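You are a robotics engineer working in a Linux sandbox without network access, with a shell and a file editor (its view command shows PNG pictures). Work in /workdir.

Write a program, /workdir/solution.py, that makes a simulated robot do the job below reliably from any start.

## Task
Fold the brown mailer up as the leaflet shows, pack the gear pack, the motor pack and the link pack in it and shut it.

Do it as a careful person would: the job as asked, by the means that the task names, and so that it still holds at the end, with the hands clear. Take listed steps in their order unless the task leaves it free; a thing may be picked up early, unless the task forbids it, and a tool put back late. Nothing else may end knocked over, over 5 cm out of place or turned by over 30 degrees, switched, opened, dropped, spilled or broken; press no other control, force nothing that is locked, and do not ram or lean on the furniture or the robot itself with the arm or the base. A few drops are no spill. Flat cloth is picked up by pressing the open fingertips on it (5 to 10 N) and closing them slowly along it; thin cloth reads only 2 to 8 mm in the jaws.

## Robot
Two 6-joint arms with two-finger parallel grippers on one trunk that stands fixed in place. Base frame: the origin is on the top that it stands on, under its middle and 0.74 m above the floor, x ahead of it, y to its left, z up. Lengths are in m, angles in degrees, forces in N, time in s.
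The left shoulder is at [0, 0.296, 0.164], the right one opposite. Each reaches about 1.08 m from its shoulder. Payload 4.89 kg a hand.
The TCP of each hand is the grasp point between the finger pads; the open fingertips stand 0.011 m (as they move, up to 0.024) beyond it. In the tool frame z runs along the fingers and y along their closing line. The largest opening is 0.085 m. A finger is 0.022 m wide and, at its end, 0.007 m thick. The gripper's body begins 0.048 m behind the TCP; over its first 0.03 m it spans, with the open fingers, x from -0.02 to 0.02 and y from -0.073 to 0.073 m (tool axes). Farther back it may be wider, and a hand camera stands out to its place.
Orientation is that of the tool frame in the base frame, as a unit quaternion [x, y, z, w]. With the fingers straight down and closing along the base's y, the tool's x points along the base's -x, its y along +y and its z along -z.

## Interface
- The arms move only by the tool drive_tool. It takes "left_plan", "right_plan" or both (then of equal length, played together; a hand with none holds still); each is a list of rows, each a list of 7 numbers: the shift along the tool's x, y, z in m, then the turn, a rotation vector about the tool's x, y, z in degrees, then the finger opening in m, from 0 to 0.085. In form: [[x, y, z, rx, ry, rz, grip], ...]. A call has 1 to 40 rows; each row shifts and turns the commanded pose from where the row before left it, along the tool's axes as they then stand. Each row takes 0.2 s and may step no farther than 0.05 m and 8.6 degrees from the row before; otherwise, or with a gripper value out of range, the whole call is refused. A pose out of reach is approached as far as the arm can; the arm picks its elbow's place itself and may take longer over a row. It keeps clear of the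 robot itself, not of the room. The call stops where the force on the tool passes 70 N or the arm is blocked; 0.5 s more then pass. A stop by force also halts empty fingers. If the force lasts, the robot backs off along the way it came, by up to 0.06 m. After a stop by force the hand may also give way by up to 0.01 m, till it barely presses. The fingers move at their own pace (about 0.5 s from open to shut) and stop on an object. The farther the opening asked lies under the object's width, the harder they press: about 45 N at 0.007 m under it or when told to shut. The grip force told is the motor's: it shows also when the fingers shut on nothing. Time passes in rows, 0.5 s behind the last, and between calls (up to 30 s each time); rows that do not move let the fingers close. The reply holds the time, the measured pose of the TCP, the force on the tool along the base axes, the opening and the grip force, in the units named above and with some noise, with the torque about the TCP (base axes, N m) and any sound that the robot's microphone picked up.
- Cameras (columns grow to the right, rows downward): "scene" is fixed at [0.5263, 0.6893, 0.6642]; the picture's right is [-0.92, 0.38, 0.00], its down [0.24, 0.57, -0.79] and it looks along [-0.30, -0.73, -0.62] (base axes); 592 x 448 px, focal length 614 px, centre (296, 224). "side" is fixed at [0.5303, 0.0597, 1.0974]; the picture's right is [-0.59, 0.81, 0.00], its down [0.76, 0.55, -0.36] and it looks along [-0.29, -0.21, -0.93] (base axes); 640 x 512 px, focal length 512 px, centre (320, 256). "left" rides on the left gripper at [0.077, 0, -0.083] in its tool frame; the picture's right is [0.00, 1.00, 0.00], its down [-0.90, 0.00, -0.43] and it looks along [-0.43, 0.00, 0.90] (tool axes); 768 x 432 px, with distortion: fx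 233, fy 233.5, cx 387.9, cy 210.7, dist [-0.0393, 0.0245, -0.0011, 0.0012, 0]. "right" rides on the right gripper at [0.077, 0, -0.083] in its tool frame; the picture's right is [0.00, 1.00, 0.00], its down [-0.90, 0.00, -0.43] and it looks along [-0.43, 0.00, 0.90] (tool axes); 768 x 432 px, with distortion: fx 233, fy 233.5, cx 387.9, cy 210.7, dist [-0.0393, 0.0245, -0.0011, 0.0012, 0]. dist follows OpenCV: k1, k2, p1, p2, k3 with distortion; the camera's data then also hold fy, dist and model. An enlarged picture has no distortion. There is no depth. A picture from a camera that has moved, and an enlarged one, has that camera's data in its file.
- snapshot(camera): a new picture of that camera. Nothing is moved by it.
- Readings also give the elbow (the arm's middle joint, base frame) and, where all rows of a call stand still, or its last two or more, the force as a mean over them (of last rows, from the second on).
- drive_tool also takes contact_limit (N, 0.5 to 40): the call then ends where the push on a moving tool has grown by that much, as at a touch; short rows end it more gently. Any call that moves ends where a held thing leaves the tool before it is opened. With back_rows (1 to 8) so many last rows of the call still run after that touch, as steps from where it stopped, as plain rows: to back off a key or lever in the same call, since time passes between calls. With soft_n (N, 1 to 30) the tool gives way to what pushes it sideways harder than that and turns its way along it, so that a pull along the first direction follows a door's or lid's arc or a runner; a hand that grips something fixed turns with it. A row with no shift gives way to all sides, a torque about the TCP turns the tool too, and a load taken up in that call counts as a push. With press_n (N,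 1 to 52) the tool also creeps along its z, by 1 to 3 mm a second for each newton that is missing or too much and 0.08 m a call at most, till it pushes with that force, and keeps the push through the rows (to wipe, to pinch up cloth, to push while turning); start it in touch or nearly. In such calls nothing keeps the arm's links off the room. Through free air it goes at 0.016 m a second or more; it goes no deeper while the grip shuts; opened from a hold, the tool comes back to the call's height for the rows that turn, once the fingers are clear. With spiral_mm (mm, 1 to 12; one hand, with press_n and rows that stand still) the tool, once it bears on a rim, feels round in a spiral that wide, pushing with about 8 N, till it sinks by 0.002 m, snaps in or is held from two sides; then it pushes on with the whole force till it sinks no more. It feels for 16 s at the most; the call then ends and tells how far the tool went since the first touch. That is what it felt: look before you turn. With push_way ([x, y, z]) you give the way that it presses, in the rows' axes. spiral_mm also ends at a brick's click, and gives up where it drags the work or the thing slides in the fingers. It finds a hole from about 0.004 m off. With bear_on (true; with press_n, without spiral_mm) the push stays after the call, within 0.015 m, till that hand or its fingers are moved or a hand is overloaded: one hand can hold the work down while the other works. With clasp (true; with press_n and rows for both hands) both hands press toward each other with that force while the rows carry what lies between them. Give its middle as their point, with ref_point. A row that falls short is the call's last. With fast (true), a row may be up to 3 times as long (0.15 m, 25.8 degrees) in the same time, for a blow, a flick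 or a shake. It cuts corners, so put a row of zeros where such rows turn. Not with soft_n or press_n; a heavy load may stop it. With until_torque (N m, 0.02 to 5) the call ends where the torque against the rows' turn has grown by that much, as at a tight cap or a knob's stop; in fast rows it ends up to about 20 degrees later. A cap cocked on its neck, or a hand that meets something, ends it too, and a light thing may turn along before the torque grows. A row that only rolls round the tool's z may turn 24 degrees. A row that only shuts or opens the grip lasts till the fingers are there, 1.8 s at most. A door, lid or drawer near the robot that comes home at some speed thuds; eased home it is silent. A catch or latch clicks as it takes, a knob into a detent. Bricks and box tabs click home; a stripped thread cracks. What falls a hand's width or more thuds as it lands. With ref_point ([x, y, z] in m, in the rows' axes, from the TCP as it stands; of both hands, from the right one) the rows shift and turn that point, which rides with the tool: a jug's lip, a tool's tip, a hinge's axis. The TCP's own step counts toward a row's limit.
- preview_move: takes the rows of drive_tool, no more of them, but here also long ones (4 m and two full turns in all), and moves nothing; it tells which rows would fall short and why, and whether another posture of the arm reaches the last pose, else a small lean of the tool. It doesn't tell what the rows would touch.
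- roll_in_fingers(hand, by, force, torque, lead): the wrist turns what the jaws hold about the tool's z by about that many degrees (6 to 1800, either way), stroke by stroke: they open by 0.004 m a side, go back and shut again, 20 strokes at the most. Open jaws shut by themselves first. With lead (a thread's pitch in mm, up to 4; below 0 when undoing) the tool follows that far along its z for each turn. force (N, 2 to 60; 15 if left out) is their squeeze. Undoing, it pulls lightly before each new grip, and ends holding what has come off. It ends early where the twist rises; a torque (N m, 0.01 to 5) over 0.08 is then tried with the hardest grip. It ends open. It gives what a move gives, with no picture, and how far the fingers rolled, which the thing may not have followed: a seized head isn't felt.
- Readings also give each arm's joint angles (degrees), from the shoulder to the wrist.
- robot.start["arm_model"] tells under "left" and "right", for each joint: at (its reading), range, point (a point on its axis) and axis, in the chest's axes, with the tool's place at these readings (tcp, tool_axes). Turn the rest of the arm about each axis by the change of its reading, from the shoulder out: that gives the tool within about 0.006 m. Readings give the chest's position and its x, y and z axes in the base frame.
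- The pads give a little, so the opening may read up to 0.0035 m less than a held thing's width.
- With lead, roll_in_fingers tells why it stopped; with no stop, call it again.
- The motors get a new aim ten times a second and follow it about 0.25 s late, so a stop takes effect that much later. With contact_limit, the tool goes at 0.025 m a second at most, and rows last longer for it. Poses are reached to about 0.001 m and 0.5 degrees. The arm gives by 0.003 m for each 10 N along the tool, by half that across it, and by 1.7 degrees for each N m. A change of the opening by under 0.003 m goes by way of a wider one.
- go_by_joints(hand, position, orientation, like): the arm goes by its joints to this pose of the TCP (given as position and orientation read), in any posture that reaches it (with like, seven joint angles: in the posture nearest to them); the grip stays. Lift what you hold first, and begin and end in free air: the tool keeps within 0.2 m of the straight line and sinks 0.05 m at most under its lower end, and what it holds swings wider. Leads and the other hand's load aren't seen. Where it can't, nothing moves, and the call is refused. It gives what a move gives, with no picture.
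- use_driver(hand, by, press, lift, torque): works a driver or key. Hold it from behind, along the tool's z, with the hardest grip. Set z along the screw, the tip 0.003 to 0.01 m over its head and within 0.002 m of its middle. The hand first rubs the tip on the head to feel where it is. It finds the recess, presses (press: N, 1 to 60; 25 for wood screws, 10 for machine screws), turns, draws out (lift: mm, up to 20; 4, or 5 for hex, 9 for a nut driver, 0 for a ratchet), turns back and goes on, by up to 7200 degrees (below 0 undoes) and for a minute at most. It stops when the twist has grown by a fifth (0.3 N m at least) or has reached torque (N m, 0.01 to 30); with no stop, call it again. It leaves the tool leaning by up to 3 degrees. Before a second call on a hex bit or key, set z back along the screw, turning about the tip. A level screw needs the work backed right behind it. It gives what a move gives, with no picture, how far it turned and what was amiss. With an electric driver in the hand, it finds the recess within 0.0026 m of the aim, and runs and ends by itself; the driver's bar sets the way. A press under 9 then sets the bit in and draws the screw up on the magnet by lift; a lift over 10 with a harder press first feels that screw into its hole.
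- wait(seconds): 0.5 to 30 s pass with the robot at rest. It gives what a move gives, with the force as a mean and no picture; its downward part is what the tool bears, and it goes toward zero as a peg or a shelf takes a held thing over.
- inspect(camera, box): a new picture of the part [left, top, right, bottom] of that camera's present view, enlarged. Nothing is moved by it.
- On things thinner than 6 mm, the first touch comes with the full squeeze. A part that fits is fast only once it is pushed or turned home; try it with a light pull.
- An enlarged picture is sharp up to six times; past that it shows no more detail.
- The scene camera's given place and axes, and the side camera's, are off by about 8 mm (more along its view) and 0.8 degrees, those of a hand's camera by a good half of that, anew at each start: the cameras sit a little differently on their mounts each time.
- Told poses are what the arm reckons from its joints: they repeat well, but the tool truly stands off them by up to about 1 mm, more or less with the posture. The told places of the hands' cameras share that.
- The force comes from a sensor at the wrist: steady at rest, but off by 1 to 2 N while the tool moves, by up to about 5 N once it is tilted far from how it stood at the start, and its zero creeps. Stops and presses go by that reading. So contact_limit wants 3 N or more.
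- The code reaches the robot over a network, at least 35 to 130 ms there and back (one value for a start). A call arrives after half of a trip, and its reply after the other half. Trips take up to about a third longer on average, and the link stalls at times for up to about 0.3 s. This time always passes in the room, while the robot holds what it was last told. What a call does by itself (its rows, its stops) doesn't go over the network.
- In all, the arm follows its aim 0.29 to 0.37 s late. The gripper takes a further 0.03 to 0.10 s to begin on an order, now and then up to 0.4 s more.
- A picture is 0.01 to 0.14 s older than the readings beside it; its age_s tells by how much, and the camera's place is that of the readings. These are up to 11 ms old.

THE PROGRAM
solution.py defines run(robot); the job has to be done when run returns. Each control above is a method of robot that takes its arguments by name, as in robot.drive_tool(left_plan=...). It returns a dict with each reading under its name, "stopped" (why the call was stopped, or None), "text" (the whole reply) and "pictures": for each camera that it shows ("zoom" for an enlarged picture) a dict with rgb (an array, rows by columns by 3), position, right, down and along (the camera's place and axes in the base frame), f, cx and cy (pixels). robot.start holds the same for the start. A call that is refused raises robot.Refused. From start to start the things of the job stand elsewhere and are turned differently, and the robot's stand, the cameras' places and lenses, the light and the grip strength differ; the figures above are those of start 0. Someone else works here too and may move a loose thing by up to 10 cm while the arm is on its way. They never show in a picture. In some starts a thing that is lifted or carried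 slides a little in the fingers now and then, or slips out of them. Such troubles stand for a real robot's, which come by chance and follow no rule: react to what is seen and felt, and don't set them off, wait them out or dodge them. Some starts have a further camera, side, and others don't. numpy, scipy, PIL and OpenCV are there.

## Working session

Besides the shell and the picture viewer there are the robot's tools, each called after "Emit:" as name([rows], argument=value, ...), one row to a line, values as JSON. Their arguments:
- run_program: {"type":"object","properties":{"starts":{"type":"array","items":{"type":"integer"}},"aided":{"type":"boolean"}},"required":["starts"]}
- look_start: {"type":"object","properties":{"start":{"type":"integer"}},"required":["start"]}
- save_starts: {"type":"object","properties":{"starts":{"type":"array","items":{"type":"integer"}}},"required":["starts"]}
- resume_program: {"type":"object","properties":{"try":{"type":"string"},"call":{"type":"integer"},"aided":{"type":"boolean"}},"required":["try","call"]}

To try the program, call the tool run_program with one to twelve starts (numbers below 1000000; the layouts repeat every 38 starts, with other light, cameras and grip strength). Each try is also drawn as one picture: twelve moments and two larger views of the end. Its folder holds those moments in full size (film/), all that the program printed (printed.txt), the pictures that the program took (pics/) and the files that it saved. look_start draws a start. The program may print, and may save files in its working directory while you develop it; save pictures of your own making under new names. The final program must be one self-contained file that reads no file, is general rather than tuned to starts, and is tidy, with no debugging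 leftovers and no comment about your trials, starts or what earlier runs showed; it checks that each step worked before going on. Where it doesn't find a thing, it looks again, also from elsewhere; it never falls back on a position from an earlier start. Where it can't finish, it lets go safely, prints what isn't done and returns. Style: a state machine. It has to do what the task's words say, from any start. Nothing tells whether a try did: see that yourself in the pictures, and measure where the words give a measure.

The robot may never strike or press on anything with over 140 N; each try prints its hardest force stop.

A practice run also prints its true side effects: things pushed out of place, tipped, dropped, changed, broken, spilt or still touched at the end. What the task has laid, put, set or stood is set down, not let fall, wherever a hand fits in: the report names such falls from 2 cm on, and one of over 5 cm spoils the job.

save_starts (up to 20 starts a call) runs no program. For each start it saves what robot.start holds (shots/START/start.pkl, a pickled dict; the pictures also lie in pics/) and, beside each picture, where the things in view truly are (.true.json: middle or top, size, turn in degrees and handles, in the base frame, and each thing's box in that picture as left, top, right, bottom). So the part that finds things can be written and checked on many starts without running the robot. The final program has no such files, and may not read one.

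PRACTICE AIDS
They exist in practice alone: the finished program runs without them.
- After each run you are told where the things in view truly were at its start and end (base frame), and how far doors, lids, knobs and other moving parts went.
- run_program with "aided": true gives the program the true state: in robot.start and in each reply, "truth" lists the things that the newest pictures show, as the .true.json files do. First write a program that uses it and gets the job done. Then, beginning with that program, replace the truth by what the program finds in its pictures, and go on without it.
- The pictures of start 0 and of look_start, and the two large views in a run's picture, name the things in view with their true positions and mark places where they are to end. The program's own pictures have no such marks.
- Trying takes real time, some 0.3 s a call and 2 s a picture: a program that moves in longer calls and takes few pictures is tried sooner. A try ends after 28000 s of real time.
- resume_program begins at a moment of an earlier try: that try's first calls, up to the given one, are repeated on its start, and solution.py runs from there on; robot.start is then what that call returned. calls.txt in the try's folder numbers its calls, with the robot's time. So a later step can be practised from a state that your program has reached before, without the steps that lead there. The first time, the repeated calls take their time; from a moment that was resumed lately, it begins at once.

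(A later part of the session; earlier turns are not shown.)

Emit:
run_program(starts=[38,39,41,43,47,55,63,68,72,74], aided=true)

```text
start 38: the program ran to its end; ended at 748 s after 384 calls; force stops 0; side effects: none; picture: runs/028_start38/film.png
truly, at the start (base frame, m): brown mailer middle [0.245, -0.135, 0.002], turned 128.0 degrees; gear pack middle [0.276, -0.502, 0.008], turned 122.0 degrees; brown mailer inside top [0.242, -0.137, 0.003], turned 128.0 degrees; motor pack middle [0.227, 0.138, 0.009], turned -25.0 degrees; link pack middle [0.197, 0.305, 0.008], turned 176.0 degrees; brown mailer front wall middle [0.326, -0.072, 0.002], turned to 0.0 degrees (shut 90.0, open 0.0); brown mailer left front ear middle [0.408, -0.179, 0.002], turned to -0.0 degrees (shut 90.0, open 0.0); brown mailer left inner wall middle [0.382, -0.312, 0.002], turned to 0.0 degrees (shut 90.0, open 0.0)
truly, at the end (base frame, m): brown mailer middle [0.329, -0.004, 0.002], turned -88.0 degrees; gear pack middle [0.337, -0.06, 0.011], turned -173.0 degrees; brown mailer inside top [0.333, -0.003, 0.003], turned -88.0 degrees; motor pack middle [0.332, -0.001, 0.012], turned 3.0 degrees; link pack middle [0.325, 0.057, 0.011], turned 13.0 degrees; brown mailer right wall top middle [0.334, -0.109, 0.075], turned to 90.1 degrees (shut 90.0, open 0.0); brown mailer left wall top middle [0.325, 0.101, 0.074], turned to 92.6 degrees (shut 90.0, open 0.0); brown mailer right lid wing middle [0.335, -0.1, 0.046], turned to 91.7 degrees (shut 90.0, open 0.0); brown mailer left lid wing middle [0.327, 0.092, 0.046], turned to 92.0 degrees (shut 90.0, open 0.0); brown mailer right front ear middle [0.298, -0.11, 0.037], turned to 89.6 degrees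 (shut 90.0, open 0.0); brown mailer right outer wall middle [0.334, -0.112, 0.038], turned to 89.6 degrees (shut 90.0, open 0.0); brown mailer left outer wall middle [0.325, 0.105, 0.038], turned to 89.6 degrees (shut 90.0, open 0.0); brown mailer right inner wall middle [0.334, -0.105, 0.039], turned to 89.4 degrees (shut 90.0, open 0.0); brown mailer left front ear middle [0.289, 0.1, 0.037], turned to 89.6 degrees (shut 90.0, open 0.0); brown mailer left inner wall middle [0.325, 0.098, 0.038], turned to 86.9 degrees (shut 90.0, open 0.0); brown mailer left back ear middle [0.361, 0.103, 0.037], turned to 89.6 degrees (shut 90.0, open 0.0)
truly, parts that move: brown mailer front wall turns from 90 (shut) to 0 (open) degrees: 0 at the start, 0 to 161 on the way, 90.4 at the end; brown mailer left front ear turns from 90 (shut) to 0 (open) degrees: -0 at the start, -76.9 to 150 on the way, 89.6 at the end; brown mailer left inner wall turns from 90 (shut) to 0 (open) degrees: 0 at the start, -0.4 to 109.1 on the way, 86.9 at the end; brown mailer left wall top turns from 90 (shut) to 0 (open) degrees: 0 at the start, 0 to 93.3 on the way, 92.6 at the end; brown mailer left outer wall turns from 90 (shut) to 0 (open) degrees: 0 at the start, -0.1 to 90.4 on the way, 89.6 at the end; brown mailer left back ear turns from 90 (shut) to 0 (open) degrees: 0 at the start, -78.1 to 147.3 on the way, 89.6 at the end; brown mailer back wall turns from 90 (shut) to 0 (open) degrees: -0 at the start, -0 to 161.4 on the way, 89.9 at the end; brown mailer right front ear turns from 90 (shut) to 0 (open) degrees: -0 at the start, -76.9 to 149.2 on the way, 89.6 at the end

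start 39: the program ran to its end; ended at 639 s after 311 calls; force stops 0; side effects: none; picture: runs/028_start39/film.png
truly, at the start (base frame, m): brown mailer middle [0.306, -0.048, 0.002], turned 79.0 degrees; gear pack middle [0.344, -0.431, 0.008], turned -16.0 degrees; brown mailer inside top [0.302, -0.047, 0.003], turned 79.0 degrees; motor pack middle [0.181, 0.238, 0.009], turned 149.0 degrees; link pack middle [0.2, 0.352, 0.008], turned 171.0 degrees; brown mailer left front ear middle [0.379, -0.2, 0.002], turned to -0.0 degrees (shut 90.0, open 0.0); brown mailer front wall middle [0.406, -0.068, 0.002], turned to 0.0 degrees (shut 90.0, open 0.0); brown mailer left outer wall middle [0.277, -0.19, 0.002], turned to 0.0 degrees (shut 90.0, open 0.0); brown mailer left wall top middle [0.269, -0.229, 0.002], turned to 0.0 degrees (shut 90.0, open 0.0); brown mailer left inner wall middle [0.262, -0.267, 0.002], turned to 0.0 degrees (shut 90.0, open 0.0); brown mailer right front ear middle [0.432, 0.065, 0.002], turned to -0.0 degrees (shut 90.0, open 0.0); brown mailer right inner wall middle [0.35, 0.172, 0.002], turned to 0.0 degrees (shut 90.0, open 0.0); brown mailer right wall top middle [0.342, 0.134, 0.002], turned to 0.0 degrees (shut 90.0, open 0.0); brown mailer right outer wall middle [0.334, 0.095, 0.002], turned to -0.0 degrees (shut 90.0, open 0.0); brown mailer left back ear middle [0.179, -0.16, 0.002], turned to 0.0 degrees (shut 90.0, open 0.0)
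truly, at the end (base frame, m): brown mailer middle [0.326, 0.002, 0.002], turned -90.0 degrees; gear pack middle [0.33, -0.051, 0.011], turned -1.0 degrees; brown mailer inside top [0.33, 0.002, 0.003], turned -90.0 degrees; motor pack middle [0.327, 0.006, 0.012], turned 179.0 degrees; link pack middle [0.328, 0.055, 0.011], turned -2.0 degrees; brown mailer right wall top middle [0.326, -0.103, 0.075], turned to 89.4 degrees (shut 90.0, open 0.0); brown mailer left wall top middle [0.327, 0.107, 0.074], turned to 92.6 degrees (shut 90.0, open 0.0); brown mailer right lid wing middle [0.327, -0.094, 0.046], turned to 91.2 degrees (shut 90.0, open 0.0); brown mailer left lid wing middle [0.328, 0.098, 0.046], turned to 92.6 degrees (shut 90.0, open 0.0); brown mailer right outer wall middle [0.326, -0.106, 0.038], turned to 89.6 degrees (shut 90.0, open 0.0); brown mailer right front ear middle [0.29, -0.103, 0.036], turned to 89.6 degrees (shut 90.0, open 0.0); brown mailer left outer wall middle [0.327, 0.111, 0.038], turned to 89.6 degrees (shut 90.0, open 0.0); brown mailer left front ear middle [0.291, 0.107, 0.036], turned to 89.6 degrees (shut 90.0, open 0.0); brown mailer right inner wall middle [0.326, -0.099, 0.039], turned to 90.1 degrees (shut 90.0, open 0.0); brown mailer left inner wall middle [0.327, 0.104, 0.038], turned to 86.8 degrees (shut 90.0, open 0.0); brown mailer right back ear middle [0.362, -0.103, 0.037], turned to 89.6 degrees (shut 90.0, open 0.0)
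truly, parts that move: brown mailer left front ear turns from 90 (shut) to 0 (open) degrees: -0 at the start, -76.8 to 149.6 on the way, 89.6 at the end; brown mailer front wall turns from 90 (shut) to 0 (open) degrees: 0 at the start, 0 to 161 on the way, 90.5 at the end; brown mailer left outer wall turns from 90 (shut) to 0 (open) degrees: 0 at the start, -0.1 to 90.4 on the way, 89.6 at the end; brown mailer left wall top turns from 90 (shut) to 0 (open) degrees: 0 at the start, 0 to 93.1 on the way, 92.6 at the end; brown mailer left inner wall turns from 90 (shut) to 0 (open) degrees: 0 at the start, -0.2 to 109.2 on the way, 86.8 at the end; brown mailer right front ear turns from 90 (shut) to 0 (open) degrees: -0 at the start, -76.8 to 152.1 on the way, 89.6 at the end; brown mailer right inner wall turns from 90 (shut) to 0 (open) degrees: 0 at the start, -0.3 to 120.5 on the way, 90.1 at the end; brown mailer right wall top turns from 90 (shut) to 0 (open) degrees: 0 at the start, 0 to 90.7 on the way, 89.4 at the end

start 41: the program ran to its end; ended at 662 s after 334 calls; force stops 0; side effects: none; picture: runs/028_start41/film.png
truly, at the start (base frame, m): brown mailer middle [0.23, -0.068, 0.002], turned 83.0 degrees; gear pack middle [0.27, -0.52, 0.008], turned 146.0 degrees; brown mailer inside top [0.226, -0.067, 0.003], turned 83.0 degrees; motor pack middle [0.301, 0.298, 0.009], turned 148.0 degrees; link pack middle [0.035, 0.201, 0.008], turned -28.0 degrees; brown mailer right front ear middle [0.348, 0.054, 0.002], turned to -0.0 degrees (shut 90.0, open 0.0); brown mailer right inner wall middle [0.257, 0.155, 0.002], turned to 0.0 degrees (shut 90.0, open 0.0); brown mailer right wall top middle [0.253, 0.116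, 0.002], turned to 0.0 degrees (shut 90.0, open 0.0); brown mailer right outer wall middle [0.248, 0.076, 0.002], turned to -0.0 degrees (shut 90.0, open 0.0); brown mailer front wall middle [0.332, -0.08, 0.002], turned to 0.0 degrees (shut 90.0, open 0.0); brown mailer left front ear middle [0.315, -0.214, 0.002], turned to -0.0 degrees (shut 90.0, open 0.0)
truly, at the end (base frame, m): brown mailer middle [0.326, 0.001, 0.002], turned -89.0 degrees; gear pack middle [0.33, -0.052, 0.011], turned -176.0 degrees; brown mailer inside top [0.33, 0.001, 0.003], turned -89.0 degrees; motor pack middle [0.327, 0.005, 0.012], turned -178.0 degrees; link pack middle [0.328, 0.057, 0.011], turned 0.0 degrees; brown mailer left wall top middle [0.324, 0.106, 0.074], turned to 92.2 degrees (shut 90.0, open 0.0); brown mailer right wall top middle [0.327, -0.105, 0.075], turned to 89.7 degrees (shut 90.0, open 0.0); brown mailer left lid wing middle [0.325, 0.096, 0.047], turned to 92.5 degrees (shut 90.0, open 0.0); brown mailer right lid wing middle [0.328, -0.096, 0.047], turned to 90.9 degrees (shut 90.0, open 0.0); brown mailer left outer wall middle [0.324, 0.109, 0.038], turned to 89.6 degrees (shut 90.0, open 0.0); brown mailer left front ear middle [0.287, 0.105, 0.037], turned to 89.6 degrees (shut 90.0, open 0.0); brown mailer right front ear middle [0.291, -0.105, 0.037], turned to 89.6 degrees (shut 90.0, open 0.0); brown mailer right outer wall middle [0.328, -0.108, 0.038], turned to 89.6 degrees (shut 90.0, open 0.0); brown mailer left inner wall middle [0.324, 0.102, 0.038], turned to 87.2 degrees (shut 90.0, open 0.0); brown mailer right inner wall middle [0.327, -0.101, 0.039], turned to 89.8 degrees (shut 90.0, open 0.0); brown mailer left back ear middle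 [0.36, 0.106, 0.037], turned to 89.6 degrees (shut 90.0, open 0.0)
truly, parts that move: brown mailer right front ear turns from 90 (shut) to 0 (open) degrees: -0 at the start, -76.8 to 150.6 on the way, 89.6 at the end; brown mailer right inner wall turns from 90 (shut) to 0 (open) degrees: 0 at the start, -0.3 to 119.5 on the way, 89.8 at the end; brown mailer right wall top turns from 90 (shut) to 0 (open) degrees: 0 at the start, 0 to 90.9 on the way, 89.7 at the end; brown mailer right outer wall turns from 90 (shut) to 0 (open) degrees: -0 at the start, -0.1 to 90.4 on the way, 89.6 at the end; brown mailer front wall turns from 90 (shut) to 0 (open) degrees: 0 at the start, 0 to 161 on the way, 90.2 at the end; brown mailer left front ear turns from 90 (shut) to 0 (open) degrees: -0 at the start, -76.8 to 150.8 on the way, 89.6 at the end; brown mailer left outer wall turns from 90 (shut) to 0 (open) degrees: 0 at the start, -0.1 to 90.4 on the way, 89.6 at the end; brown mailer left wall top turns from 90 (shut) to 0 (open) degrees: 0 at the start, 0 to 92.5 on the way, 92.2 at the end

start 43: the program ran to its end; ended at 628 s after 337 calls; force stops 0; side effects: none; picture: runs/028_start43/film.png
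truly, at the start (base frame, m): brown mailer middle [0.356, 0.002, 0.002], turned 101.0 degrees; gear pack middle [0.184, -0.287, 0.008], turned 158.0 degrees; brown mailer inside top [0.352, 0.001, 0.003], turned 101.0 degrees; motor pack middle [0.075, 0.21, 0.009], turned 171.0 degrees; link pack middle [0.207, 0.367, 0.008], turned -127.0 degrees; brown mailer left front ear middle [0.481, -0.112, 0.002], turned to -0.0 degrees (shut 90.0, open 0.0); brown mailer left wall top middle [0.39, -0.18, 0.002], turned to 0.0 degrees (shut 90.0, open 0.0); brown mailer left inner wall middle [0.397, -0.218, 0.002], turned to 0.0 degrees (shut 90.0, open 0.0); brown mailer left outer wall middle [0.383, -0.14, 0.002], turned to 0.0 degrees (shut 90.0, open 0.0); brown mailer front wall middle [0.457, 0.021, 0.002], turned to 0.0 degrees (shut 90.0, open 0.0); brown mailer left back ear middle [0.281, -0.149, 0.002], turned to 0.0 degrees (shut 90.0, open 0.0); brown mailer right front ear middle [0.431, 0.154, 0.002], turned to -0.0 degrees (shut 90.0, open 0.0); brown mailer back wall middle [0.255, -0.017, 0.002], turned to -0.0 degrees (shut 90.0, open 0.0)
truly, at the end (base frame, m): brown mailer middle [0.313, -0.002, 0.002], turned -85.0 degrees; gear pack middle [0.324, -0.057, 0.011], turned -176.0 degrees; brown mailer inside top [0.317, -0.002, 0.003], turned -85.0 degrees; motor pack middle [0.318, 0.003, 0.012], turned -175.0 degrees; link pack middle [0.314, 0.056, 0.011], turned -176.0 degrees; brown mailer left wall top middle [0.304, 0.103, 0.074], turned to 93.3 degrees (shut 90.0, open 0.0); brown mailer right wall top middle [0.322, -0.107, 0.075], turned to 88.9 degrees (shut 90.0, open 0.0); brown mailer left lid wing middle [0.307, 0.094, 0.046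], turned to 91.7 degrees (shut 90.0, open 0.0); brown mailer right lid wing middle [0.323, -0.097, 0.046], turned to 93.0 degrees (shut 90.0, open 0.0); brown mailer right front ear middle [0.286, -0.11, 0.036], turned to 89.6 degrees (shut 90.0, open 0.0); brown mailer left outer wall middle [0.304, 0.106, 0.038], turned to 89.6 degrees (shut 90.0, open 0.0); brown mailer right outer wall middle [0.322, -0.11, 0.038], turned to 89.6 degrees (shut 90.0, open 0.0); brown mailer left inner wall middle [0.305, 0.099, 0.038], turned to 86.1 degrees (shut 90.0, open 0.0); brown mailer right inner wall middle [0.321, -0.103, 0.039], turned to 90.6 degrees (shut 90.0, open 0.0); brown mailer left front ear middle [0.269, 0.1, 0.036], turned to 89.6 degrees (shut 90.0, open 0.0); brown mailer left back ear middle [0.341, 0.106, 0.037], turned to 89.6 degrees (shut 90.0, open 0.0)
truly, parts that move: brown mailer left front ear turns from 90 (shut) to 0 (open) degrees: -0 at the start, -76.5 to 150.8 on the way, 89.6 at the end; brown mailer left wall top turns from 90 (shut) to 0 (open) degrees: 0 at the start, 0 to 93.9 on the way, 93.3 at the end; brown mailer left inner wall turns from 90 (shut) to 0 (open) degrees: 0 at the start, -0.4 to 109 on the way, 86.1 at the end; brown mailer left outer wall turns from 90 (shut) to 0 (open) degrees: 0 at the start, -0.1 to 90.4 on the way, 89.6 at the end; brown mailer front wall turns from 90 (shut) to 0 (open) degrees: 0 at the start, 0 to 160.9 on the way, 90.6 at the end; brown mailer left back ear turns from 90 (shut) to 0 (open) degrees: 0 at the start, -78.1 to 146.3 on the way, 89.6 at the end; brown mailer right front ear turns from 90 (shut) to 0 (open) degrees: -0 at the start, -76.5 to 151.1 on the way, 89.6 at the end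; brown mailer back wall turns from 90 (shut) to 0 (open) degrees: -0 at the start, -0 to 161.4 on the way, 89.7 at the end

start 47: the program ran to its end; ended at 599 s after 323 calls; force stops 1, the hardest at 76 N; side effects: none; picture: runs/028_start47/film.png
truly, at the start (base frame, m): brown mailer middle [0.301, -0.032, 0.002], turned 122.0 degrees; gear pack middle [0.301, -0.471, 0.008], turned 171.0 degrees; brown mailer inside top [0.298, -0.034, 0.003], turned 122.0 degrees; motor pack middle [0.195, 0.327, 0.009], turned 160.0 degrees; link pack middle [0.382, 0.259, 0.008], turned -19.0 degrees; brown mailer left front ear middle [0.459, -0.092, 0.002], turned to -0.0 degrees (shut 90.0, open 0.0); brown mailer left inner wall middle [0.421, -0.221, 0.002], turned to 0.0 degrees (shut 90.0, open 0.0); brown mailer left wall top middle [0.4, -0.188, 0.002], turned to 0.0 degrees (shut 90.0, open 0.0); brown mailer left outer wall middle [0.378, -0.154, 0.002], turned to 0.0 degrees (shut 90.0, open 0.0); brown mailer front wall middle [0.388, 0.023, 0.002], turned to 0.0 degrees (shut 90.0, open 0.0); brown mailer left back ear middle [0.287, -0.2, 0.002], turned to 0.0 degrees (shut 90.0, open 0.0); brown mailer right front ear middle [0.315, 0.137, 0.002], turned to -0.0 degrees (shut 90.0, open 0.0); brown mailer back wall middle [0.214, -0.087, 0.002], turned to -0.0 degrees (shut 90.0, open 0.0); brown mailer left lid wing middle [0.194, -0.246, 0.002], turned to 0.0 degrees (shut 90.0, open 0.0)
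truly, at the end (base frame, m): brown mailer middle [0.31, -0.006, 0.002], turned -89.0 degrees; gear pack middle [0.301, -0.471, 0.008], turned 171.0 degrees; brown mailer inside top [0.314, -0.006, 0.003], turned -89.0 degrees; motor pack middle [0.195, 0.327, 0.009], turned 160.0 degrees; link pack middle [0.399, 0.401, 0.008], turned 180.0 degrees; brown mailer right lid wing middle [0.424, -0.13, 0.12], turned to 0.2 degrees (shut 90.0, open 0.0); brown mailer left lid wing middle [0.422, 0.119, 0.12], turned to -1.3 degrees (shut 90.0, open 0.0); brown mailer right wall top middle [0.311, -0.112, 0.074], turned to 93.5 degrees (shut 90.0, open 0.0); brown mailer left inner wall middle [0.308, 0.182, 0.082], turned to 19.3 degrees (shut 90.0, open 0.0); brown mailer lid middle [0.422, -0.005, 0.12], turned to -46.5 degrees (shut 90.0, open 0.0); brown mailer right outer wall middle [0.311, -0.115, 0.038], turned to 89.7 degrees (shut 90.0, open 0.0); brown mailer right inner wall middle [0.311, -0.108, 0.038], turned to 85.9 degrees (shut 90.0, open 0.0); brown mailer left wall top middle [0.308, 0.163, 0.048], turned to 5.7 degrees (shut 90.0, open 0.0); brown mailer right back ear middle [0.347, -0.111, 0.036], turned to 89.6 degrees (shut 90.0, open 0.0); brown mailer left back ear middle [0.345, 0.1, 0.036], turned to 86.8 degrees (shut 90.0, open 0.0); brown mailer left front ear middle [0.273, 0.1, 0.036], turned to 87.3 degrees (shut 90.0, open 0.0)
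truly, parts that move: brown mailer left front ear turns from 90 (shut) to 0 (open) degrees: -0 at the start, -76.4 to 150.7 on the way, 87.3 at the end; brown mailer left inner wall turns from 90 (shut) to 0 (open) degrees: 0 at the start, -0.2 to 42.4 on the way, 19.3 at the end; brown mailer left wall top turns from 90 (shut) to 0 (open) degrees: 0 at the start, 0 to 18.9 on the way, 5.7 at the end; brown mailer left outer wall turns from 90 (shut) to 0 (open) degrees: 0 at the start, -0.1 to 90.4 on the way, 36.9 at the end; brown mailer front wall turns from 90 (shut) to 0 (open) degrees: 0 at the start, 0 to 160.9 on the way, 91 at the end; brown mailer left back ear turns from 90 (shut) to 0 (open) degrees: 0 at the start, -78.1 to 147.4 on the way, 86.8 at the end; brown mailer right front ear turns from 90 (shut) to 0 (open) degrees: -0 at the start, -76.4 to 150.8 on the way, 89.6 at the end; brown mailer back wall turns from 90 (shut) to 0 (open) degrees: -0 at the start, -0 to 161.4 on the way, 90.6 at the end

start 55: the program ran to its end; ended at 625 s after 308 calls; force stops 0; side effects: none; picture: runs/028_start55/film.png
truly, at the start (base frame, m): brown mailer middle [0.267, -0.07, 0.002], turned 104.0 degrees; gear pack middle [0.196, -0.377, 0.008], turned 84.0 degrees; brown mailer inside top [0.263, -0.071, 0.003], turned 104.0 degrees; motor pack middle [0.082, 0.261, 0.009], turned -170.0 degrees; link pack middle [0.299, 0.257, 0.008], turned -12.0 degrees; brown mailer left front ear middle [0.398, -0.177, 0.002], turned to -0.0 degrees (shut 90.0, open 0.0); brown mailer right front ear middle [0.334, 0.086, 0.002], turned to -0.0 degrees (shut 90.0, open 0.0); brown mailer left inner wall middle [0.321, -0.287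, 0.002], turned to 0.0 degrees (shut 90.0, open 0.0); brown mailer left wall top middle [0.311, -0.249, 0.002], turned to 0.0 degrees (shut 90.0, open 0.0); brown mailer front wall middle [0.367, -0.045, 0.002], turned to 0.0 degrees (shut 90.0, open 0.0); brown mailer left outer wall middle [0.302, -0.211, 0.002], turned to 0.0 degrees (shut 90.0, open 0.0); brown mailer right outer wall middle [0.232, 0.071, 0.002], turned to -0.0 degrees (shut 90.0, open 0.0); brown mailer right wall top middle [0.223, 0.11, 0.002], turned to 0.0 degrees (shut 90.0, open 0.0); brown mailer right inner wall middle [0.214, 0.148, 0.002], turned to 0.0 degrees (shut 90.0, open 0.0); brown mailer left back ear middle [0.201, -0.225, 0.002], turned to 0.0 degrees (shut 90.0, open 0.0)
truly, at the end (base frame, m): brown mailer middle [0.33, -0.007, 0.002], turned -89.0 degrees; gear pack middle [0.34, -0.057, 0.011], turned -1.0 degrees; brown mailer inside top [0.334, -0.006, 0.003], turned -89.0 degrees; motor pack middle [0.082, 0.261, 0.009], turned -170.0 degrees; link pack middle [0.336, 0.052, 0.011], turned 1.0 degrees; brown mailer right wall top middle [0.332, -0.112, 0.074], turned to 93.0 degrees (shut 90.0, open 0.0); brown mailer left wall top middle [0.328, 0.099, 0.074], turned to 93.8 degrees (shut 90.0, open 0.0); brown mailer right lid wing middle [0.332, -0.102, 0.046], turned to 92.7 degrees (shut 90.0, open 0.0); brown mailer left lid wing middle [0.328, 0.09, 0.046], turned to 91.3 degrees (shut 90.0, open 0.0); brown mailer right front ear middle [0.296, -0.112, 0.037], turned to 89.6 degrees (shut 90.0, open 0.0); brown mailer right outer wall middle [0.333, -0.115, 0.038], turned to 89.6 degrees (shut 90.0, open 0.0); brown mailer left outer wall middle [0.328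, 0.102, 0.038], turned to 89.6 degrees (shut 90.0, open 0.0); brown mailer left front ear middle [0.291, 0.098, 0.037], turned to 89.6 degrees (shut 90.0, open 0.0); brown mailer right inner wall middle [0.332, -0.108, 0.038], turned to 86.5 degrees (shut 90.0, open 0.0); brown mailer left inner wall middle [0.328, 0.095, 0.038], turned to 85.6 degrees (shut 90.0, open 0.0); brown mailer left back ear middle [0.364, 0.099, 0.036], turned to 89.6 degrees (shut 90.0, open 0.0)
truly, parts that move: brown mailer left front ear turns from 90 (shut) to 0 (open) degrees: -0 at the start, -76.2 to 149.5 on the way, 89.6 at the end; brown mailer right front ear turns from 90 (shut) to 0 (open) degrees: -0 at the start, -76.2 to 149.3 on the way, 89.6 at the end; brown mailer left inner wall turns from 90 (shut) to 0 (open) degrees: 0 at the start, -0.2 to 109.9 on the way, 85.6 at the end; brown mailer left wall top turns from 90 (shut) to 0 (open) degrees: 0 at the start, 0 to 99.1 on the way, 93.8 at the end; brown mailer front wall turns from 90 (shut) to 0 (open) degrees: 0 at the start, 0 to 160.8 on the way, 89.6 at the end; brown mailer left outer wall turns from 90 (shut) to 0 (open) degrees: 0 at the start, -0.1 to 90.4 on the way, 89.6 at the end; brown mailer right outer wall turns from 90 (shut) to 0 (open) degrees: -0 at the start, -0.1 to 90.4 on the way, 89.6 at the end; brown mailer right wall top turns from 90 (shut) to 0 (open) degrees: 0 at the start, 0 to 94.1 on the way, 93 at the end

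start 63: the program ran to its end; ended at 479 s after 246 calls; force stops 0; side effects: none; picture: runs/028_start63/film.png
truly, at the start (base frame, m): brown mailer middle [0.343, -0.021, 0.002], turned 108.0 degrees; gear pack middle [0.205, -0.382, 0.008], turned -91.0 degrees; brown mailer inside top [0.339, -0.023, 0.003], turned 108.0 degrees; motor pack middle [0.341, 0.294, 0.009], turned 34.0 degrees; link pack middle [0.084, 0.172, 0.008], turned 151.0 degrees; brown mailer right front ear middle [0.399, 0.138, 0.002], turned to -0.0 degrees (shut 90.0, open 0.0); brown mailer left front ear middle [0.481, -0.119, 0.002], turned to -0.0 degrees (shut 90.0, open 0.0); brown mailer left wall top middle [0.399, -0.197, 0.002], turned to 0.0 degrees (shut 90.0, open 0.0); brown mailer left inner wall middle [0.411, -0.235, 0.002], turned to 0.0 degrees (shut 90.0, open 0.0); brown mailer left outer wall middle [0.387, -0.159, 0.002], turned to 0.0 degrees (shut 90.0, open 0.0); brown mailer front wall middle [0.441, 0.01, 0.002], turned to 0.0 degrees (shut 90.0, open 0.0); brown mailer right inner wall middle [0.274, 0.192, 0.002], turned to 0.0 degrees (shut 90.0, open 0.0); brown mailer right wall top middle [0.286, 0.155, 0.002], turned to 0.0 degrees (shut 90.0, open 0.0); brown mailer right outer wall middle [0.299, 0.117, 0.002], turned to -0.0 degrees (shut 90.0, open 0.0); brown mailer left back ear middle [0.287, -0.181, 0.002], turned to 0.0 degrees (shut 90.0, open 0.0)
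truly, at the end (base frame, m): brown mailer middle [0.319, 0.001, 0.002], turned -89.0 degrees; gear pack middle [0.294, -0.382, 0.008], turned -91.0 degrees; brown mailer inside top [0.323, 0.001, 0.003], turned -89.0 degrees; motor pack middle [0.4, 0.399, 0.009], turned 0.0 degrees; link pack middle [0.084, 0.172, 0.008], turned 151.0 degrees; brown mailer left wall top middle [0.318, 0.106, 0.074], turned to 94.1 degrees (shut 90.0, open 0.0); brown mailer left lid wing middle [0.443, 0.127, 0.113], turned to -1.2 degrees (shut 90.0, open 0.0); brown mailer left outer wall middle [0.317, 0.109, 0.038], turned to 89.6 degrees (shut 90.0, open 0.0); brown mailer left front ear middle [0.281, 0.105, 0.037], turned to 89.6 degrees (shut 90.0, open 0.0); brown mailer left inner wall middle [0.318, 0.102, 0.038], turned to 85.3 degrees (shut 90.0, open 0.0); brown mailer left back ear middle [0.357, 0.106, 0.039], turned to 89.6 degrees (shut 90.0, open 0.0); brown mailer lid middle [0.443, 0.002, 0.113], turned to -49.2 degrees (shut 90.0, open 0.0); brown mailer front wall middle [0.252, 0.0, 0.038], turned to 89.0 degrees (shut 90.0, open 0.0); brown mailer right wall top middle [0.32, -0.105, 0.074], turned to 93.3 degrees (shut 90.0, open 0.0); brown mailer back wall middle [0.388, 0.002, 0.038], turned to 85.6 degrees (shut 90.0, open 0.0); brown mailer right outer wall middle [0.32, -0.108, 0.038], turned to 89.6 degrees (shut 90.0, open 0.0)
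truly, parts that move: brown mailer right front ear turns from 90 (shut) to 0 (open) degrees: -0 at the start, -74.3 to 149.7 on the way, 89.6 at the end; brown mailer left front ear turns from 90 (shut) to 0 (open) degrees: -0 at the start, -74.3 to 149.9 on the way, 89.6 at the end; brown mailer left wall top turns from 90 (shut) to 0 (open) degrees: 0 at the start, 0 to 96.7 on the way, 94.1 at the end; brown mailer left inner wall turns from 90 (shut) to 0 (open) degrees: 0 at the start, -0.1 to 108.9 on the way, 85.3 at the end; brown mailer left outer wall turns from 90 (shut) to 0 (open) degrees: 0 at the start, -0.1 to 90.5 on the way, 89.6 at the end; brown mailer front wall turns from 90 (shut) to 0 (open) degrees: 0 at the start, 0 to 160.2 on the way, 89 at the end; brown mailer right inner wall turns from 90 (shut) to 0 (open) degrees: 0 at the start, -0.3 to 109.9 on the way, 86.1 at the end; brown mailer right wall top turns from 90 (shut) to 0 (open) degrees: 0 at the start, 0 to 98.1 on the way, 93.3 at the end

start 68: the program ran to its end; ended at 741 s after 372 calls; force stops 0; side effects: none; picture: runs/028_start68/film.png
truly, at the start (base frame, m): brown mailer middle [0.266, -0.066, 0.002], turned 121.0 degrees; gear pack middle [0.263, -0.538, 0.008], turned -10.0 degrees; brown mailer inside top [0.263, -0.068, 0.003], turned 121.0 degrees; motor pack middle [0.35, 0.184, 0.009], turned -96.0 degrees; link pack middle [0.318, 0.287, 0.008], turned -90.0 degrees; brown mailer front wall middle [0.355, -0.014, 0.002], turned to 0.0 degrees (shut 90.0, open 0.0); brown mailer left inner wall middle [0.38, -0.259, 0.002], turned to 0.0 degrees (shut 90.0, open 0.0); brown mailer right front ear middle [0.285, 0.102,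 0.002], turned to -0.0 degrees (shut 90.0, open 0.0); brown mailer left front ear middle [0.423, -0.131, 0.002], turned to -0.0 degrees (shut 90.0, open 0.0); brown mailer left wall top middle [0.36, -0.225, 0.002], turned to 0.0 degrees (shut 90.0, open 0.0); brown mailer left outer wall middle [0.34, -0.191, 0.002], turned to 0.0 degrees (shut 90.0, open 0.0)
truly, at the end (base frame, m): brown mailer middle [0.329, 0.005, 0.002], turned -90.0 degrees; gear pack middle [0.335, -0.045, 0.011], turned 0.0 degrees; brown mailer inside top [0.333, 0.005, 0.003], turned -90.0 degrees; motor pack middle [0.334, 0.01, 0.012], turned -1.0 degrees; link pack middle [0.335, 0.061, 0.011], turned -1.0 degrees; brown mailer left wall top middle [0.329, 0.11, 0.074], turned to 92.6 degrees (shut 90.0, open 0.0); brown mailer right wall top middle [0.329, -0.1, 0.075], turned to 89.1 degrees (shut 90.0, open 0.0); brown mailer left lid wing middle [0.331, 0.102, 0.046], turned to 90.8 degrees (shut 90.0, open 0.0); brown mailer right lid wing middle [0.331, -0.091, 0.046], turned to 93.2 degrees (shut 90.0, open 0.0); brown mailer left outer wall middle [0.329, 0.113, 0.038], turned to 89.6 degrees (shut 90.0, open 0.0); brown mailer left front ear middle [0.294, 0.11, 0.036], turned to 89.6 degrees (shut 90.0, open 0.0); brown mailer right outer wall middle [0.329, -0.104, 0.038], turned to 89.6 degrees (shut 90.0, open 0.0); brown mailer right front ear middle [0.293, -0.1, 0.036], turned to 89.6 degrees (shut 90.0, open 0.0); brown mailer left inner wall middle [0.329, 0.106, 0.038], turned to 86.8 degrees (shut 90.0, open 0.0); brown mailer right inner wall middle [0.329, -0.096, 0.039], turned to 90.3 degrees (shut 90.0, open 0.0); brown mailer left back ear middle [0.366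, 0.11, 0.037], turned to 89.6 degrees (shut 90.0, open 0.0)
truly, parts that move: brown mailer front wall turns from 90 (shut) to 0 (open) degrees: 0 at the start, 0 to 161.3 on the way, 90.9 at the end; brown mailer left inner wall turns from 90 (shut) to 0 (open) degrees: 0 at the start, -0.4 to 109.5 on the way, 86.8 at the end; brown mailer right front ear turns from 90 (shut) to 0 (open) degrees: -0 at the start, -77.8 to 150.5 on the way, 89.6 at the end; brown mailer left front ear turns from 90 (shut) to 0 (open) degrees: -0 at the start, -77.8 to 150.3 on the way, 89.6 at the end; brown mailer left wall top turns from 90 (shut) to 0 (open) degrees: 0 at the start, 0 to 93.2 on the way, 92.6 at the end; brown mailer left outer wall turns from 90 (shut) to 0 (open) degrees: 0 at the start, -0.1 to 90.3 on the way, 89.6 at the end; brown mailer left back ear turns from 90 (shut) to 0 (open) degrees: 0 at the start, -77.7 to 147.3 on the way, 89.6 at the end; brown mailer back wall turns from 90 (shut) to 0 (open) degrees: -0 at the start, -0.1 to 161.3 on the way, 89.3 at the end

start 72: the program ran to its end; ended at 731 s after 359 calls; force stops 0; side effects: link pack was let fall 2 cm into its place; picture: runs/028_start72/film.png
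truly, at the start (base frame, m): brown mailer middle [0.26, -0.001, 0.002], turned 99.0 degrees; gear pack middle [0.228, -0.367, 0.008], turned 108.0 degrees; brown mailer inside top [0.256, -0.002, 0.003], turned 99.0 degrees; motor pack middle [0.28, 0.397, 0.009], turned -139.0 degrees; link pack middle [0.035, 0.277, 0.008], turned -103.0 degrees; brown mailer left front ear middle [0.382, -0.118, 0.002], turned to -0.0 degrees (shut 90.0, open 0.0); brown mailer front wall middle [0.361, 0.016, 0.002], turned to 0.0 degrees (shut 90.0, open 0.0); brown mailer left outer wall middle [0.283, -0.144, 0.002], turned to 0.0 degrees (shut 90.0, open 0.0); brown mailer left wall top middle [0.289, -0.183, 0.002], turned to 0.0 degrees (shut 90.0, open 0.0); brown mailer left inner wall middle [0.296, -0.222, 0.002], turned to 0.0 degrees (shut 90.0, open 0.0); brown mailer right front ear middle [0.338, 0.149, 0.002], turned to -0.0 degrees (shut 90.0, open 0.0)
truly, at the end (base frame, m): brown mailer middle [0.326, -0.004, 0.002], turned -86.0 degrees; gear pack middle [0.335, -0.06, 0.011], turned -173.0 degrees; brown mailer inside top [0.33, -0.004, 0.003], turned -86.0 degrees; motor pack middle [0.33, -0.001, 0.012], turned -178.0 degrees; link pack middle [0.326, 0.047, 0.011], turned -179.0 degrees; brown mailer left wall top middle [0.319, 0.101, 0.074], turned to 91.0 degrees (shut 90.0, open 0.0); brown mailer right wall top middle [0.334, -0.109, 0.075], turned to 90.2 degrees (shut 90.0, open 0.0); brown mailer right lid wing middle [0.335, -0.099, 0.046], turned to 92.0 degrees (shut 90.0, open 0.0); brown mailer left lid wing middle [0.322, 0.091, 0.046], turned to 93.6 degrees (shut 90.0, open 0.0); brown mailer right front ear middle [0.298, -0.111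, 0.036], turned to 89.6 degrees (shut 90.0, open 0.0); brown mailer left outer wall middle [0.319, 0.104, 0.038], turned to 89.6 degrees (shut 90.0, open 0.0); brown mailer right outer wall middle [0.334, -0.112, 0.038], turned to 89.6 degrees (shut 90.0, open 0.0); brown mailer right inner wall middle [0.334, -0.105, 0.039], turned to 89.2 degrees (shut 90.0, open 0.0); brown mailer left inner wall middle [0.319, 0.097, 0.038], turned to 88.4 degrees (shut 90.0, open 0.0); brown mailer left front ear middle [0.283, 0.098, 0.036], turned to 89.6 degrees (shut 90.0, open 0.0); brown mailer left back ear middle [0.356, 0.104, 0.037], turned to 89.6 degrees (shut 90.0, open 0.0)
truly, parts that move: brown mailer left front ear turns from 90 (shut) to 0 (open) degrees: -0 at the start, -76.2 to 150.5 on the way, 89.6 at the end; brown mailer front wall turns from 90 (shut) to 0 (open) degrees: 0 at the start, 0 to 160.8 on the way, 91 at the end; brown mailer left outer wall turns from 90 (shut) to 0 (open) degrees: 0 at the start, -0.1 to 90.4 on the way, 89.6 at the end; brown mailer left wall top turns from 90 (shut) to 0 (open) degrees: 0 at the start, 0 to 92.8 on the way, 91 at the end; brown mailer left inner wall turns from 90 (shut) to 0 (open) degrees: 0 at the start, -0.4 to 110.7 on the way, 88.4 at the end; brown mailer right front ear turns from 90 (shut) to 0 (open) degrees: -0 at the start, -76.2 to 151.7 on the way, 89.6 at the end; brown mailer right wall top turns from 90 (shut) to 0 (open) degrees: 0 at the start, 0 to 91.4 on the way, 90.2 at the end; brown mailer right inner wall turns from 90 (shut) to 0 (open) degrees: 0 at the start, -0.6 to 117.6 on the way, 89.2 at the end

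start 74: the program ran to its end; ended at 706 s after 354 calls; force stops 0; side effects: none; picture: runs/028_start74/film.png
truly, at the start (base frame, m): brown mailer middle [0.246, -0.018, 0.002], turned 71.0 degrees; gear pack middle [0.31, -0.463, 0.008], turned -106.0 degrees; brown mailer inside top [0.242, -0.017, 0.003], turned 71.0 degrees; motor pack middle [0.27, 0.331, 0.009], turned 170.0 degrees; link pack middle [0.16, 0.327, 0.008], turned 170.0 degrees; brown mailer right inner wall middle [0.32, 0.193, 0.002], turned to 0.0 degrees (shut 90.0, open 0.0); brown mailer right wall top middle [0.307, 0.156, 0.002], turned to 0.0 degrees (shut 90.0, open 0.0); brown mailer right front ear middle [0.387, 0.075, 0.002], turned to -0.0 degrees (shut 90.0, open 0.0); brown mailer right outer wall middle [0.294, 0.118, 0.002], turned to -0.0 degrees (shut 90.0, open 0.0)
truly, at the end (base frame, m): brown mailer middle [0.324, 0.001, 0.002], turned -88.0 degrees; gear pack middle [0.332, -0.055, 0.011], turned 6.0 degrees; brown mailer inside top [0.328, 0.001, 0.003], turned -88.0 degrees; motor pack middle [0.329, 0.005, 0.012], turned -178.0 degrees; link pack middle [0.326, 0.058, 0.011], turned -178.0 degrees; brown mailer left wall top middle [0.321, 0.106, 0.074], turned to 91.7 degrees (shut 90.0, open 0.0); brown mailer right wall top middle [0.328, -0.104, 0.075], turned to 89.3 degrees (shut 90.0, open 0.0); brown mailer left lid wing middle [0.323, 0.097, 0.046], turned to 92.5 degrees (shut 90.0, open 0.0); brown mailer right lid wing middle [0.329, -0.095, 0.046], turned to 92.6 degrees (shut 90.0, open 0.0); brown mailer left outer wall middle [0.321, 0.11, 0.038], turned to 89.6 degrees (shut 90.0, open 0.0); brown mailer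 right front ear middle [0.292, -0.105, 0.036], turned to 89.6 degrees (shut 90.0, open 0.0); brown mailer right outer wall middle [0.328, -0.107, 0.038], turned to 89.6 degrees (shut 90.0, open 0.0); brown mailer left front ear middle [0.285, 0.105, 0.036], turned to 89.6 degrees (shut 90.0, open 0.0); brown mailer left inner wall middle [0.321, 0.102, 0.038], turned to 87.7 degrees (shut 90.0, open 0.0); brown mailer right inner wall middle [0.327, -0.1, 0.039], turned to 90.2 degrees (shut 90.0, open 0.0); brown mailer left back ear middle [0.358, 0.107, 0.037], turned to 89.6 degrees (shut 90.0, open 0.0)
truly, parts that move: brown mailer right inner wall turns from 90 (shut) to 0 (open) degrees: 0 at the start, -0.3 to 120 on the way, 90.2 at the end; brown mailer right wall top turns from 90 (shut) to 0 (open) degrees: 0 at the start, 0 to 90.4 on the way, 89.3 at the end; brown mailer right front ear turns from 90 (shut) to 0 (open) degrees: -0 at the start, -76 to 149.3 on the way, 89.6 at the end; brown mailer right outer wall turns from 90 (shut) to 0 (open) degrees: -0 at the start, -0.1 to 90.4 on the way, 89.6 at the end; brown mailer left front ear turns from 90 (shut) to 0 (open) degrees: -0 at the start, -76 to 150 on the way, 89.6 at the end; brown mailer front wall turns from 90 (shut) to 0 (open) degrees: 0 at the start, 0 to 160.7 on the way, 90.8 at the end; brown mailer left outer wall turns from 90 (shut) to 0 (open) degrees: 0 at the start, -0.1 to 90.3 on the way, 89.6 at the end; brown mailer left wall top turns from 90 (shut) to 0 (open) degrees: 0 at the start, 0 to 92.3 on the way, 91.7 at the end
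```

```bash
cd /workdir; for r in runs/028_*; do echo "## $r"; sed 's/ *$//' $r/printed.txt | awk '$1~/^[0-9]+$/{n=$1} /Trouble|Error|Not done|mailer is folded/{print n": "substr($0,1,150)}'; grep END $r/printed.txt | grep -oE " (L|TF|BW|FW)=[-0-9]*" | tr -d '\n'; echo; done; dev/scanrep
```

```text
## runs/028_start38
229: Trouble with packing the link pack: the fingers did not close on the link pack
321: Trouble with tucking the lid in: the lid stands at only 87 degrees
340: Trouble with tucking the lid in: the lid stands at only 87 degrees
359: Trouble with tucking the lid in: the lid stands at only 87 degrees
378: Trouble with tucking the lid in: the lid stands at only 87 degrees
384: Not done: tucking the lid in
 FW=90 BW=90 L=91 TF=89
## runs/028_start39
290: Trouble with tucking the lid in: the lid stands at only 87 degrees
309: The mailer is folded, packed and shut.
 FW=90 BW=90 L=91 TF=88
## runs/028_start41
313: Trouble with tucking the lid in: the lid stands at only 87 degrees
332: The mailer is folded, packed and shut.
 FW=90 BW=90 L=90 TF=90
## runs/028_start43
316: Trouble with tucking the lid in: the lid stands at only 87 degrees
335: The mailer is folded, packed and shut.
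 FW=91 BW=90 L=91 TF=88
## runs/028_start47
170: Trouble with rolling the right inner wall over: the right hand fell short of its aim
218: Trouble with rolling the right inner wall over: stopped in row 5 (right hand): the force on the tool passed its limit at 76 N (the readings are from a
269: Trouble with rolling the right inner wall over: the tabs did not click home
319: Trouble with rolling the right inner wall over: the tabs did not click home
323: Not done: rolling the right inner wall over, rolling the left inner wall over, packing the gear pack, packing the link pack, packing the motor pack, f
 FW=91 BW=91 L=-46 TF=-1
## runs/028_start55
208: Trouble with packing the gear pack: the right hand fell short of its aim
306: The mailer is folded, packed and shut.
 FW=90 BW=91 L=90 TF=90
## runs/028_start63
217: Trouble with packing the gear pack: the right hand fell short of its aim
225: Trouble with packing the gear pack: the right hand fell short of its aim
233: Trouble with packing the gear pack: the right hand fell short of its aim
241: Trouble with packing the gear pack: the right hand fell short of its aim
246: Not done: packing the gear pack, packing the link pack, packing the motor pack, folding the right wing in, folding the left wing in, tucking the lid i
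 FW=89 BW=86 L=-49 TF=-1
## runs/028_start68
309: Trouble with tucking the lid in: the lid stands at only 87 degrees
328: Trouble with tucking the lid in: the lid stands at only 87 degrees
347: Trouble with tucking the lid in: the lid stands at only 87 degrees
366: Trouble with tucking the lid in: the lid stands at only 87 degrees
372: Not done: tucking the lid in
 FW=91 BW=89 L=91 TF=88
## runs/028_start72
296: Trouble with tucking the lid in: the lid stands at only 88 degrees
315: Trouble with tucking the lid in: the lid stands at only 88 degrees
334: Trouble with tucking the lid in: the lid stands at only 88 degrees
353: Trouble with tucking the lid in: the lid stands at only 87 degrees
359: Not done: tucking the lid in
 FW=91 BW=89 L=92 TF=88
## runs/028_start74
314: Trouble with tucking the lid in: the lid stands at only 88 degrees
333: Trouble with tucking the lid in: the lid stands at only 88 degrees
352: The mailer is folded, packed and shut.
 FW=91 BW=90 L=91 TF=88
0 SHUT 286  {'Lw3-Rfing': 18, 'Lw3-Rw2': 8} | 1 SHUT 272  {'Lw3-Rw3': 24} | 2 SHUT 286   | 3 SHUT 286   | 4 SHUT 285   | 5 SHUT 298   | 6 SHUT 285   | 7 SHUT 259  {'Lelb-Rw3': 20} | 8 SHUT 298   | 9 SHUT 272   | 10 SHUT 341 {'tucking the lid in: the lid does not go down': 1, 'tucking the lid in: the fingers did not close on the tuck flap': 3} {'Lw3-Rw2': 19} | 11 SHUT 285   | 12 SHUT 298   | 13 SHUT 273   | 14 SHUT 273  {'right w2-upper': 23, 'Lelb-Rw3': 20} | 15 SHUT 272   | 16 BACK_WALL 109 {'raising the back wall: stopped in row 1: force': 2, 'raising the back wall: stopped in row 2: force': 2} {'right fing-pole': -7, 'right fing-clamp': -12, 'right w3-pole': 2} | 17 SHUT 301   | 18 SHUT 286   | 19 SHUT 259   | 20 SHUT 285   | 21 SHUT 273  {'Lw3-Rw3': 25, 'Lelb-Rw3': 20} | 22 SHUT 285   | 23 SHUT 286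  {'Lw3-Rw2': 19} | 24 SHUT 285  {'Lelb-Rw3': 21} | 25 SHUT 281  {'right w2-upper': 25} | 26 SHUT 285   | 27 SHUT 272   | 28 SHUT 339 {'tucking the lid in: the lid does not go down': 1, 'tucking the lid in: the fingers did not close on the tuck flap': 3}  | 29 SHUT 298   | 30 SHUT 286  {'Lw3-Rw2': 19} | 31 SHUT 339 {'tucking the lid in: the lid does not go down': 1, 'tucking the lid in: the fingers did not close on the tuck flap': 3}  | 32 SHUT 339 {'tucking the lid in: the lid does not go down': 1, 'tucking the lid in: the fingers did not close on the tuck flap': 3}  | 33 SHUT 285  {'Lsh-Rcam': 23, 'right cam-clamp': 25, 'right cam-sh': -26, 'right w2-upper': 6, 'Lw3-Rw3': 19} | 34 SHUT 267  {'right w2-upper': 25, 'Lelb-Rw3': 20} | 35 SHUT 285   | 36 SHUT 340 {'tucking the lid in: the lid does not go down': 1, 'tucking the lid in: the fingers did not close on the tuck flap': 3}  | 37 SHUT 298   | 
```

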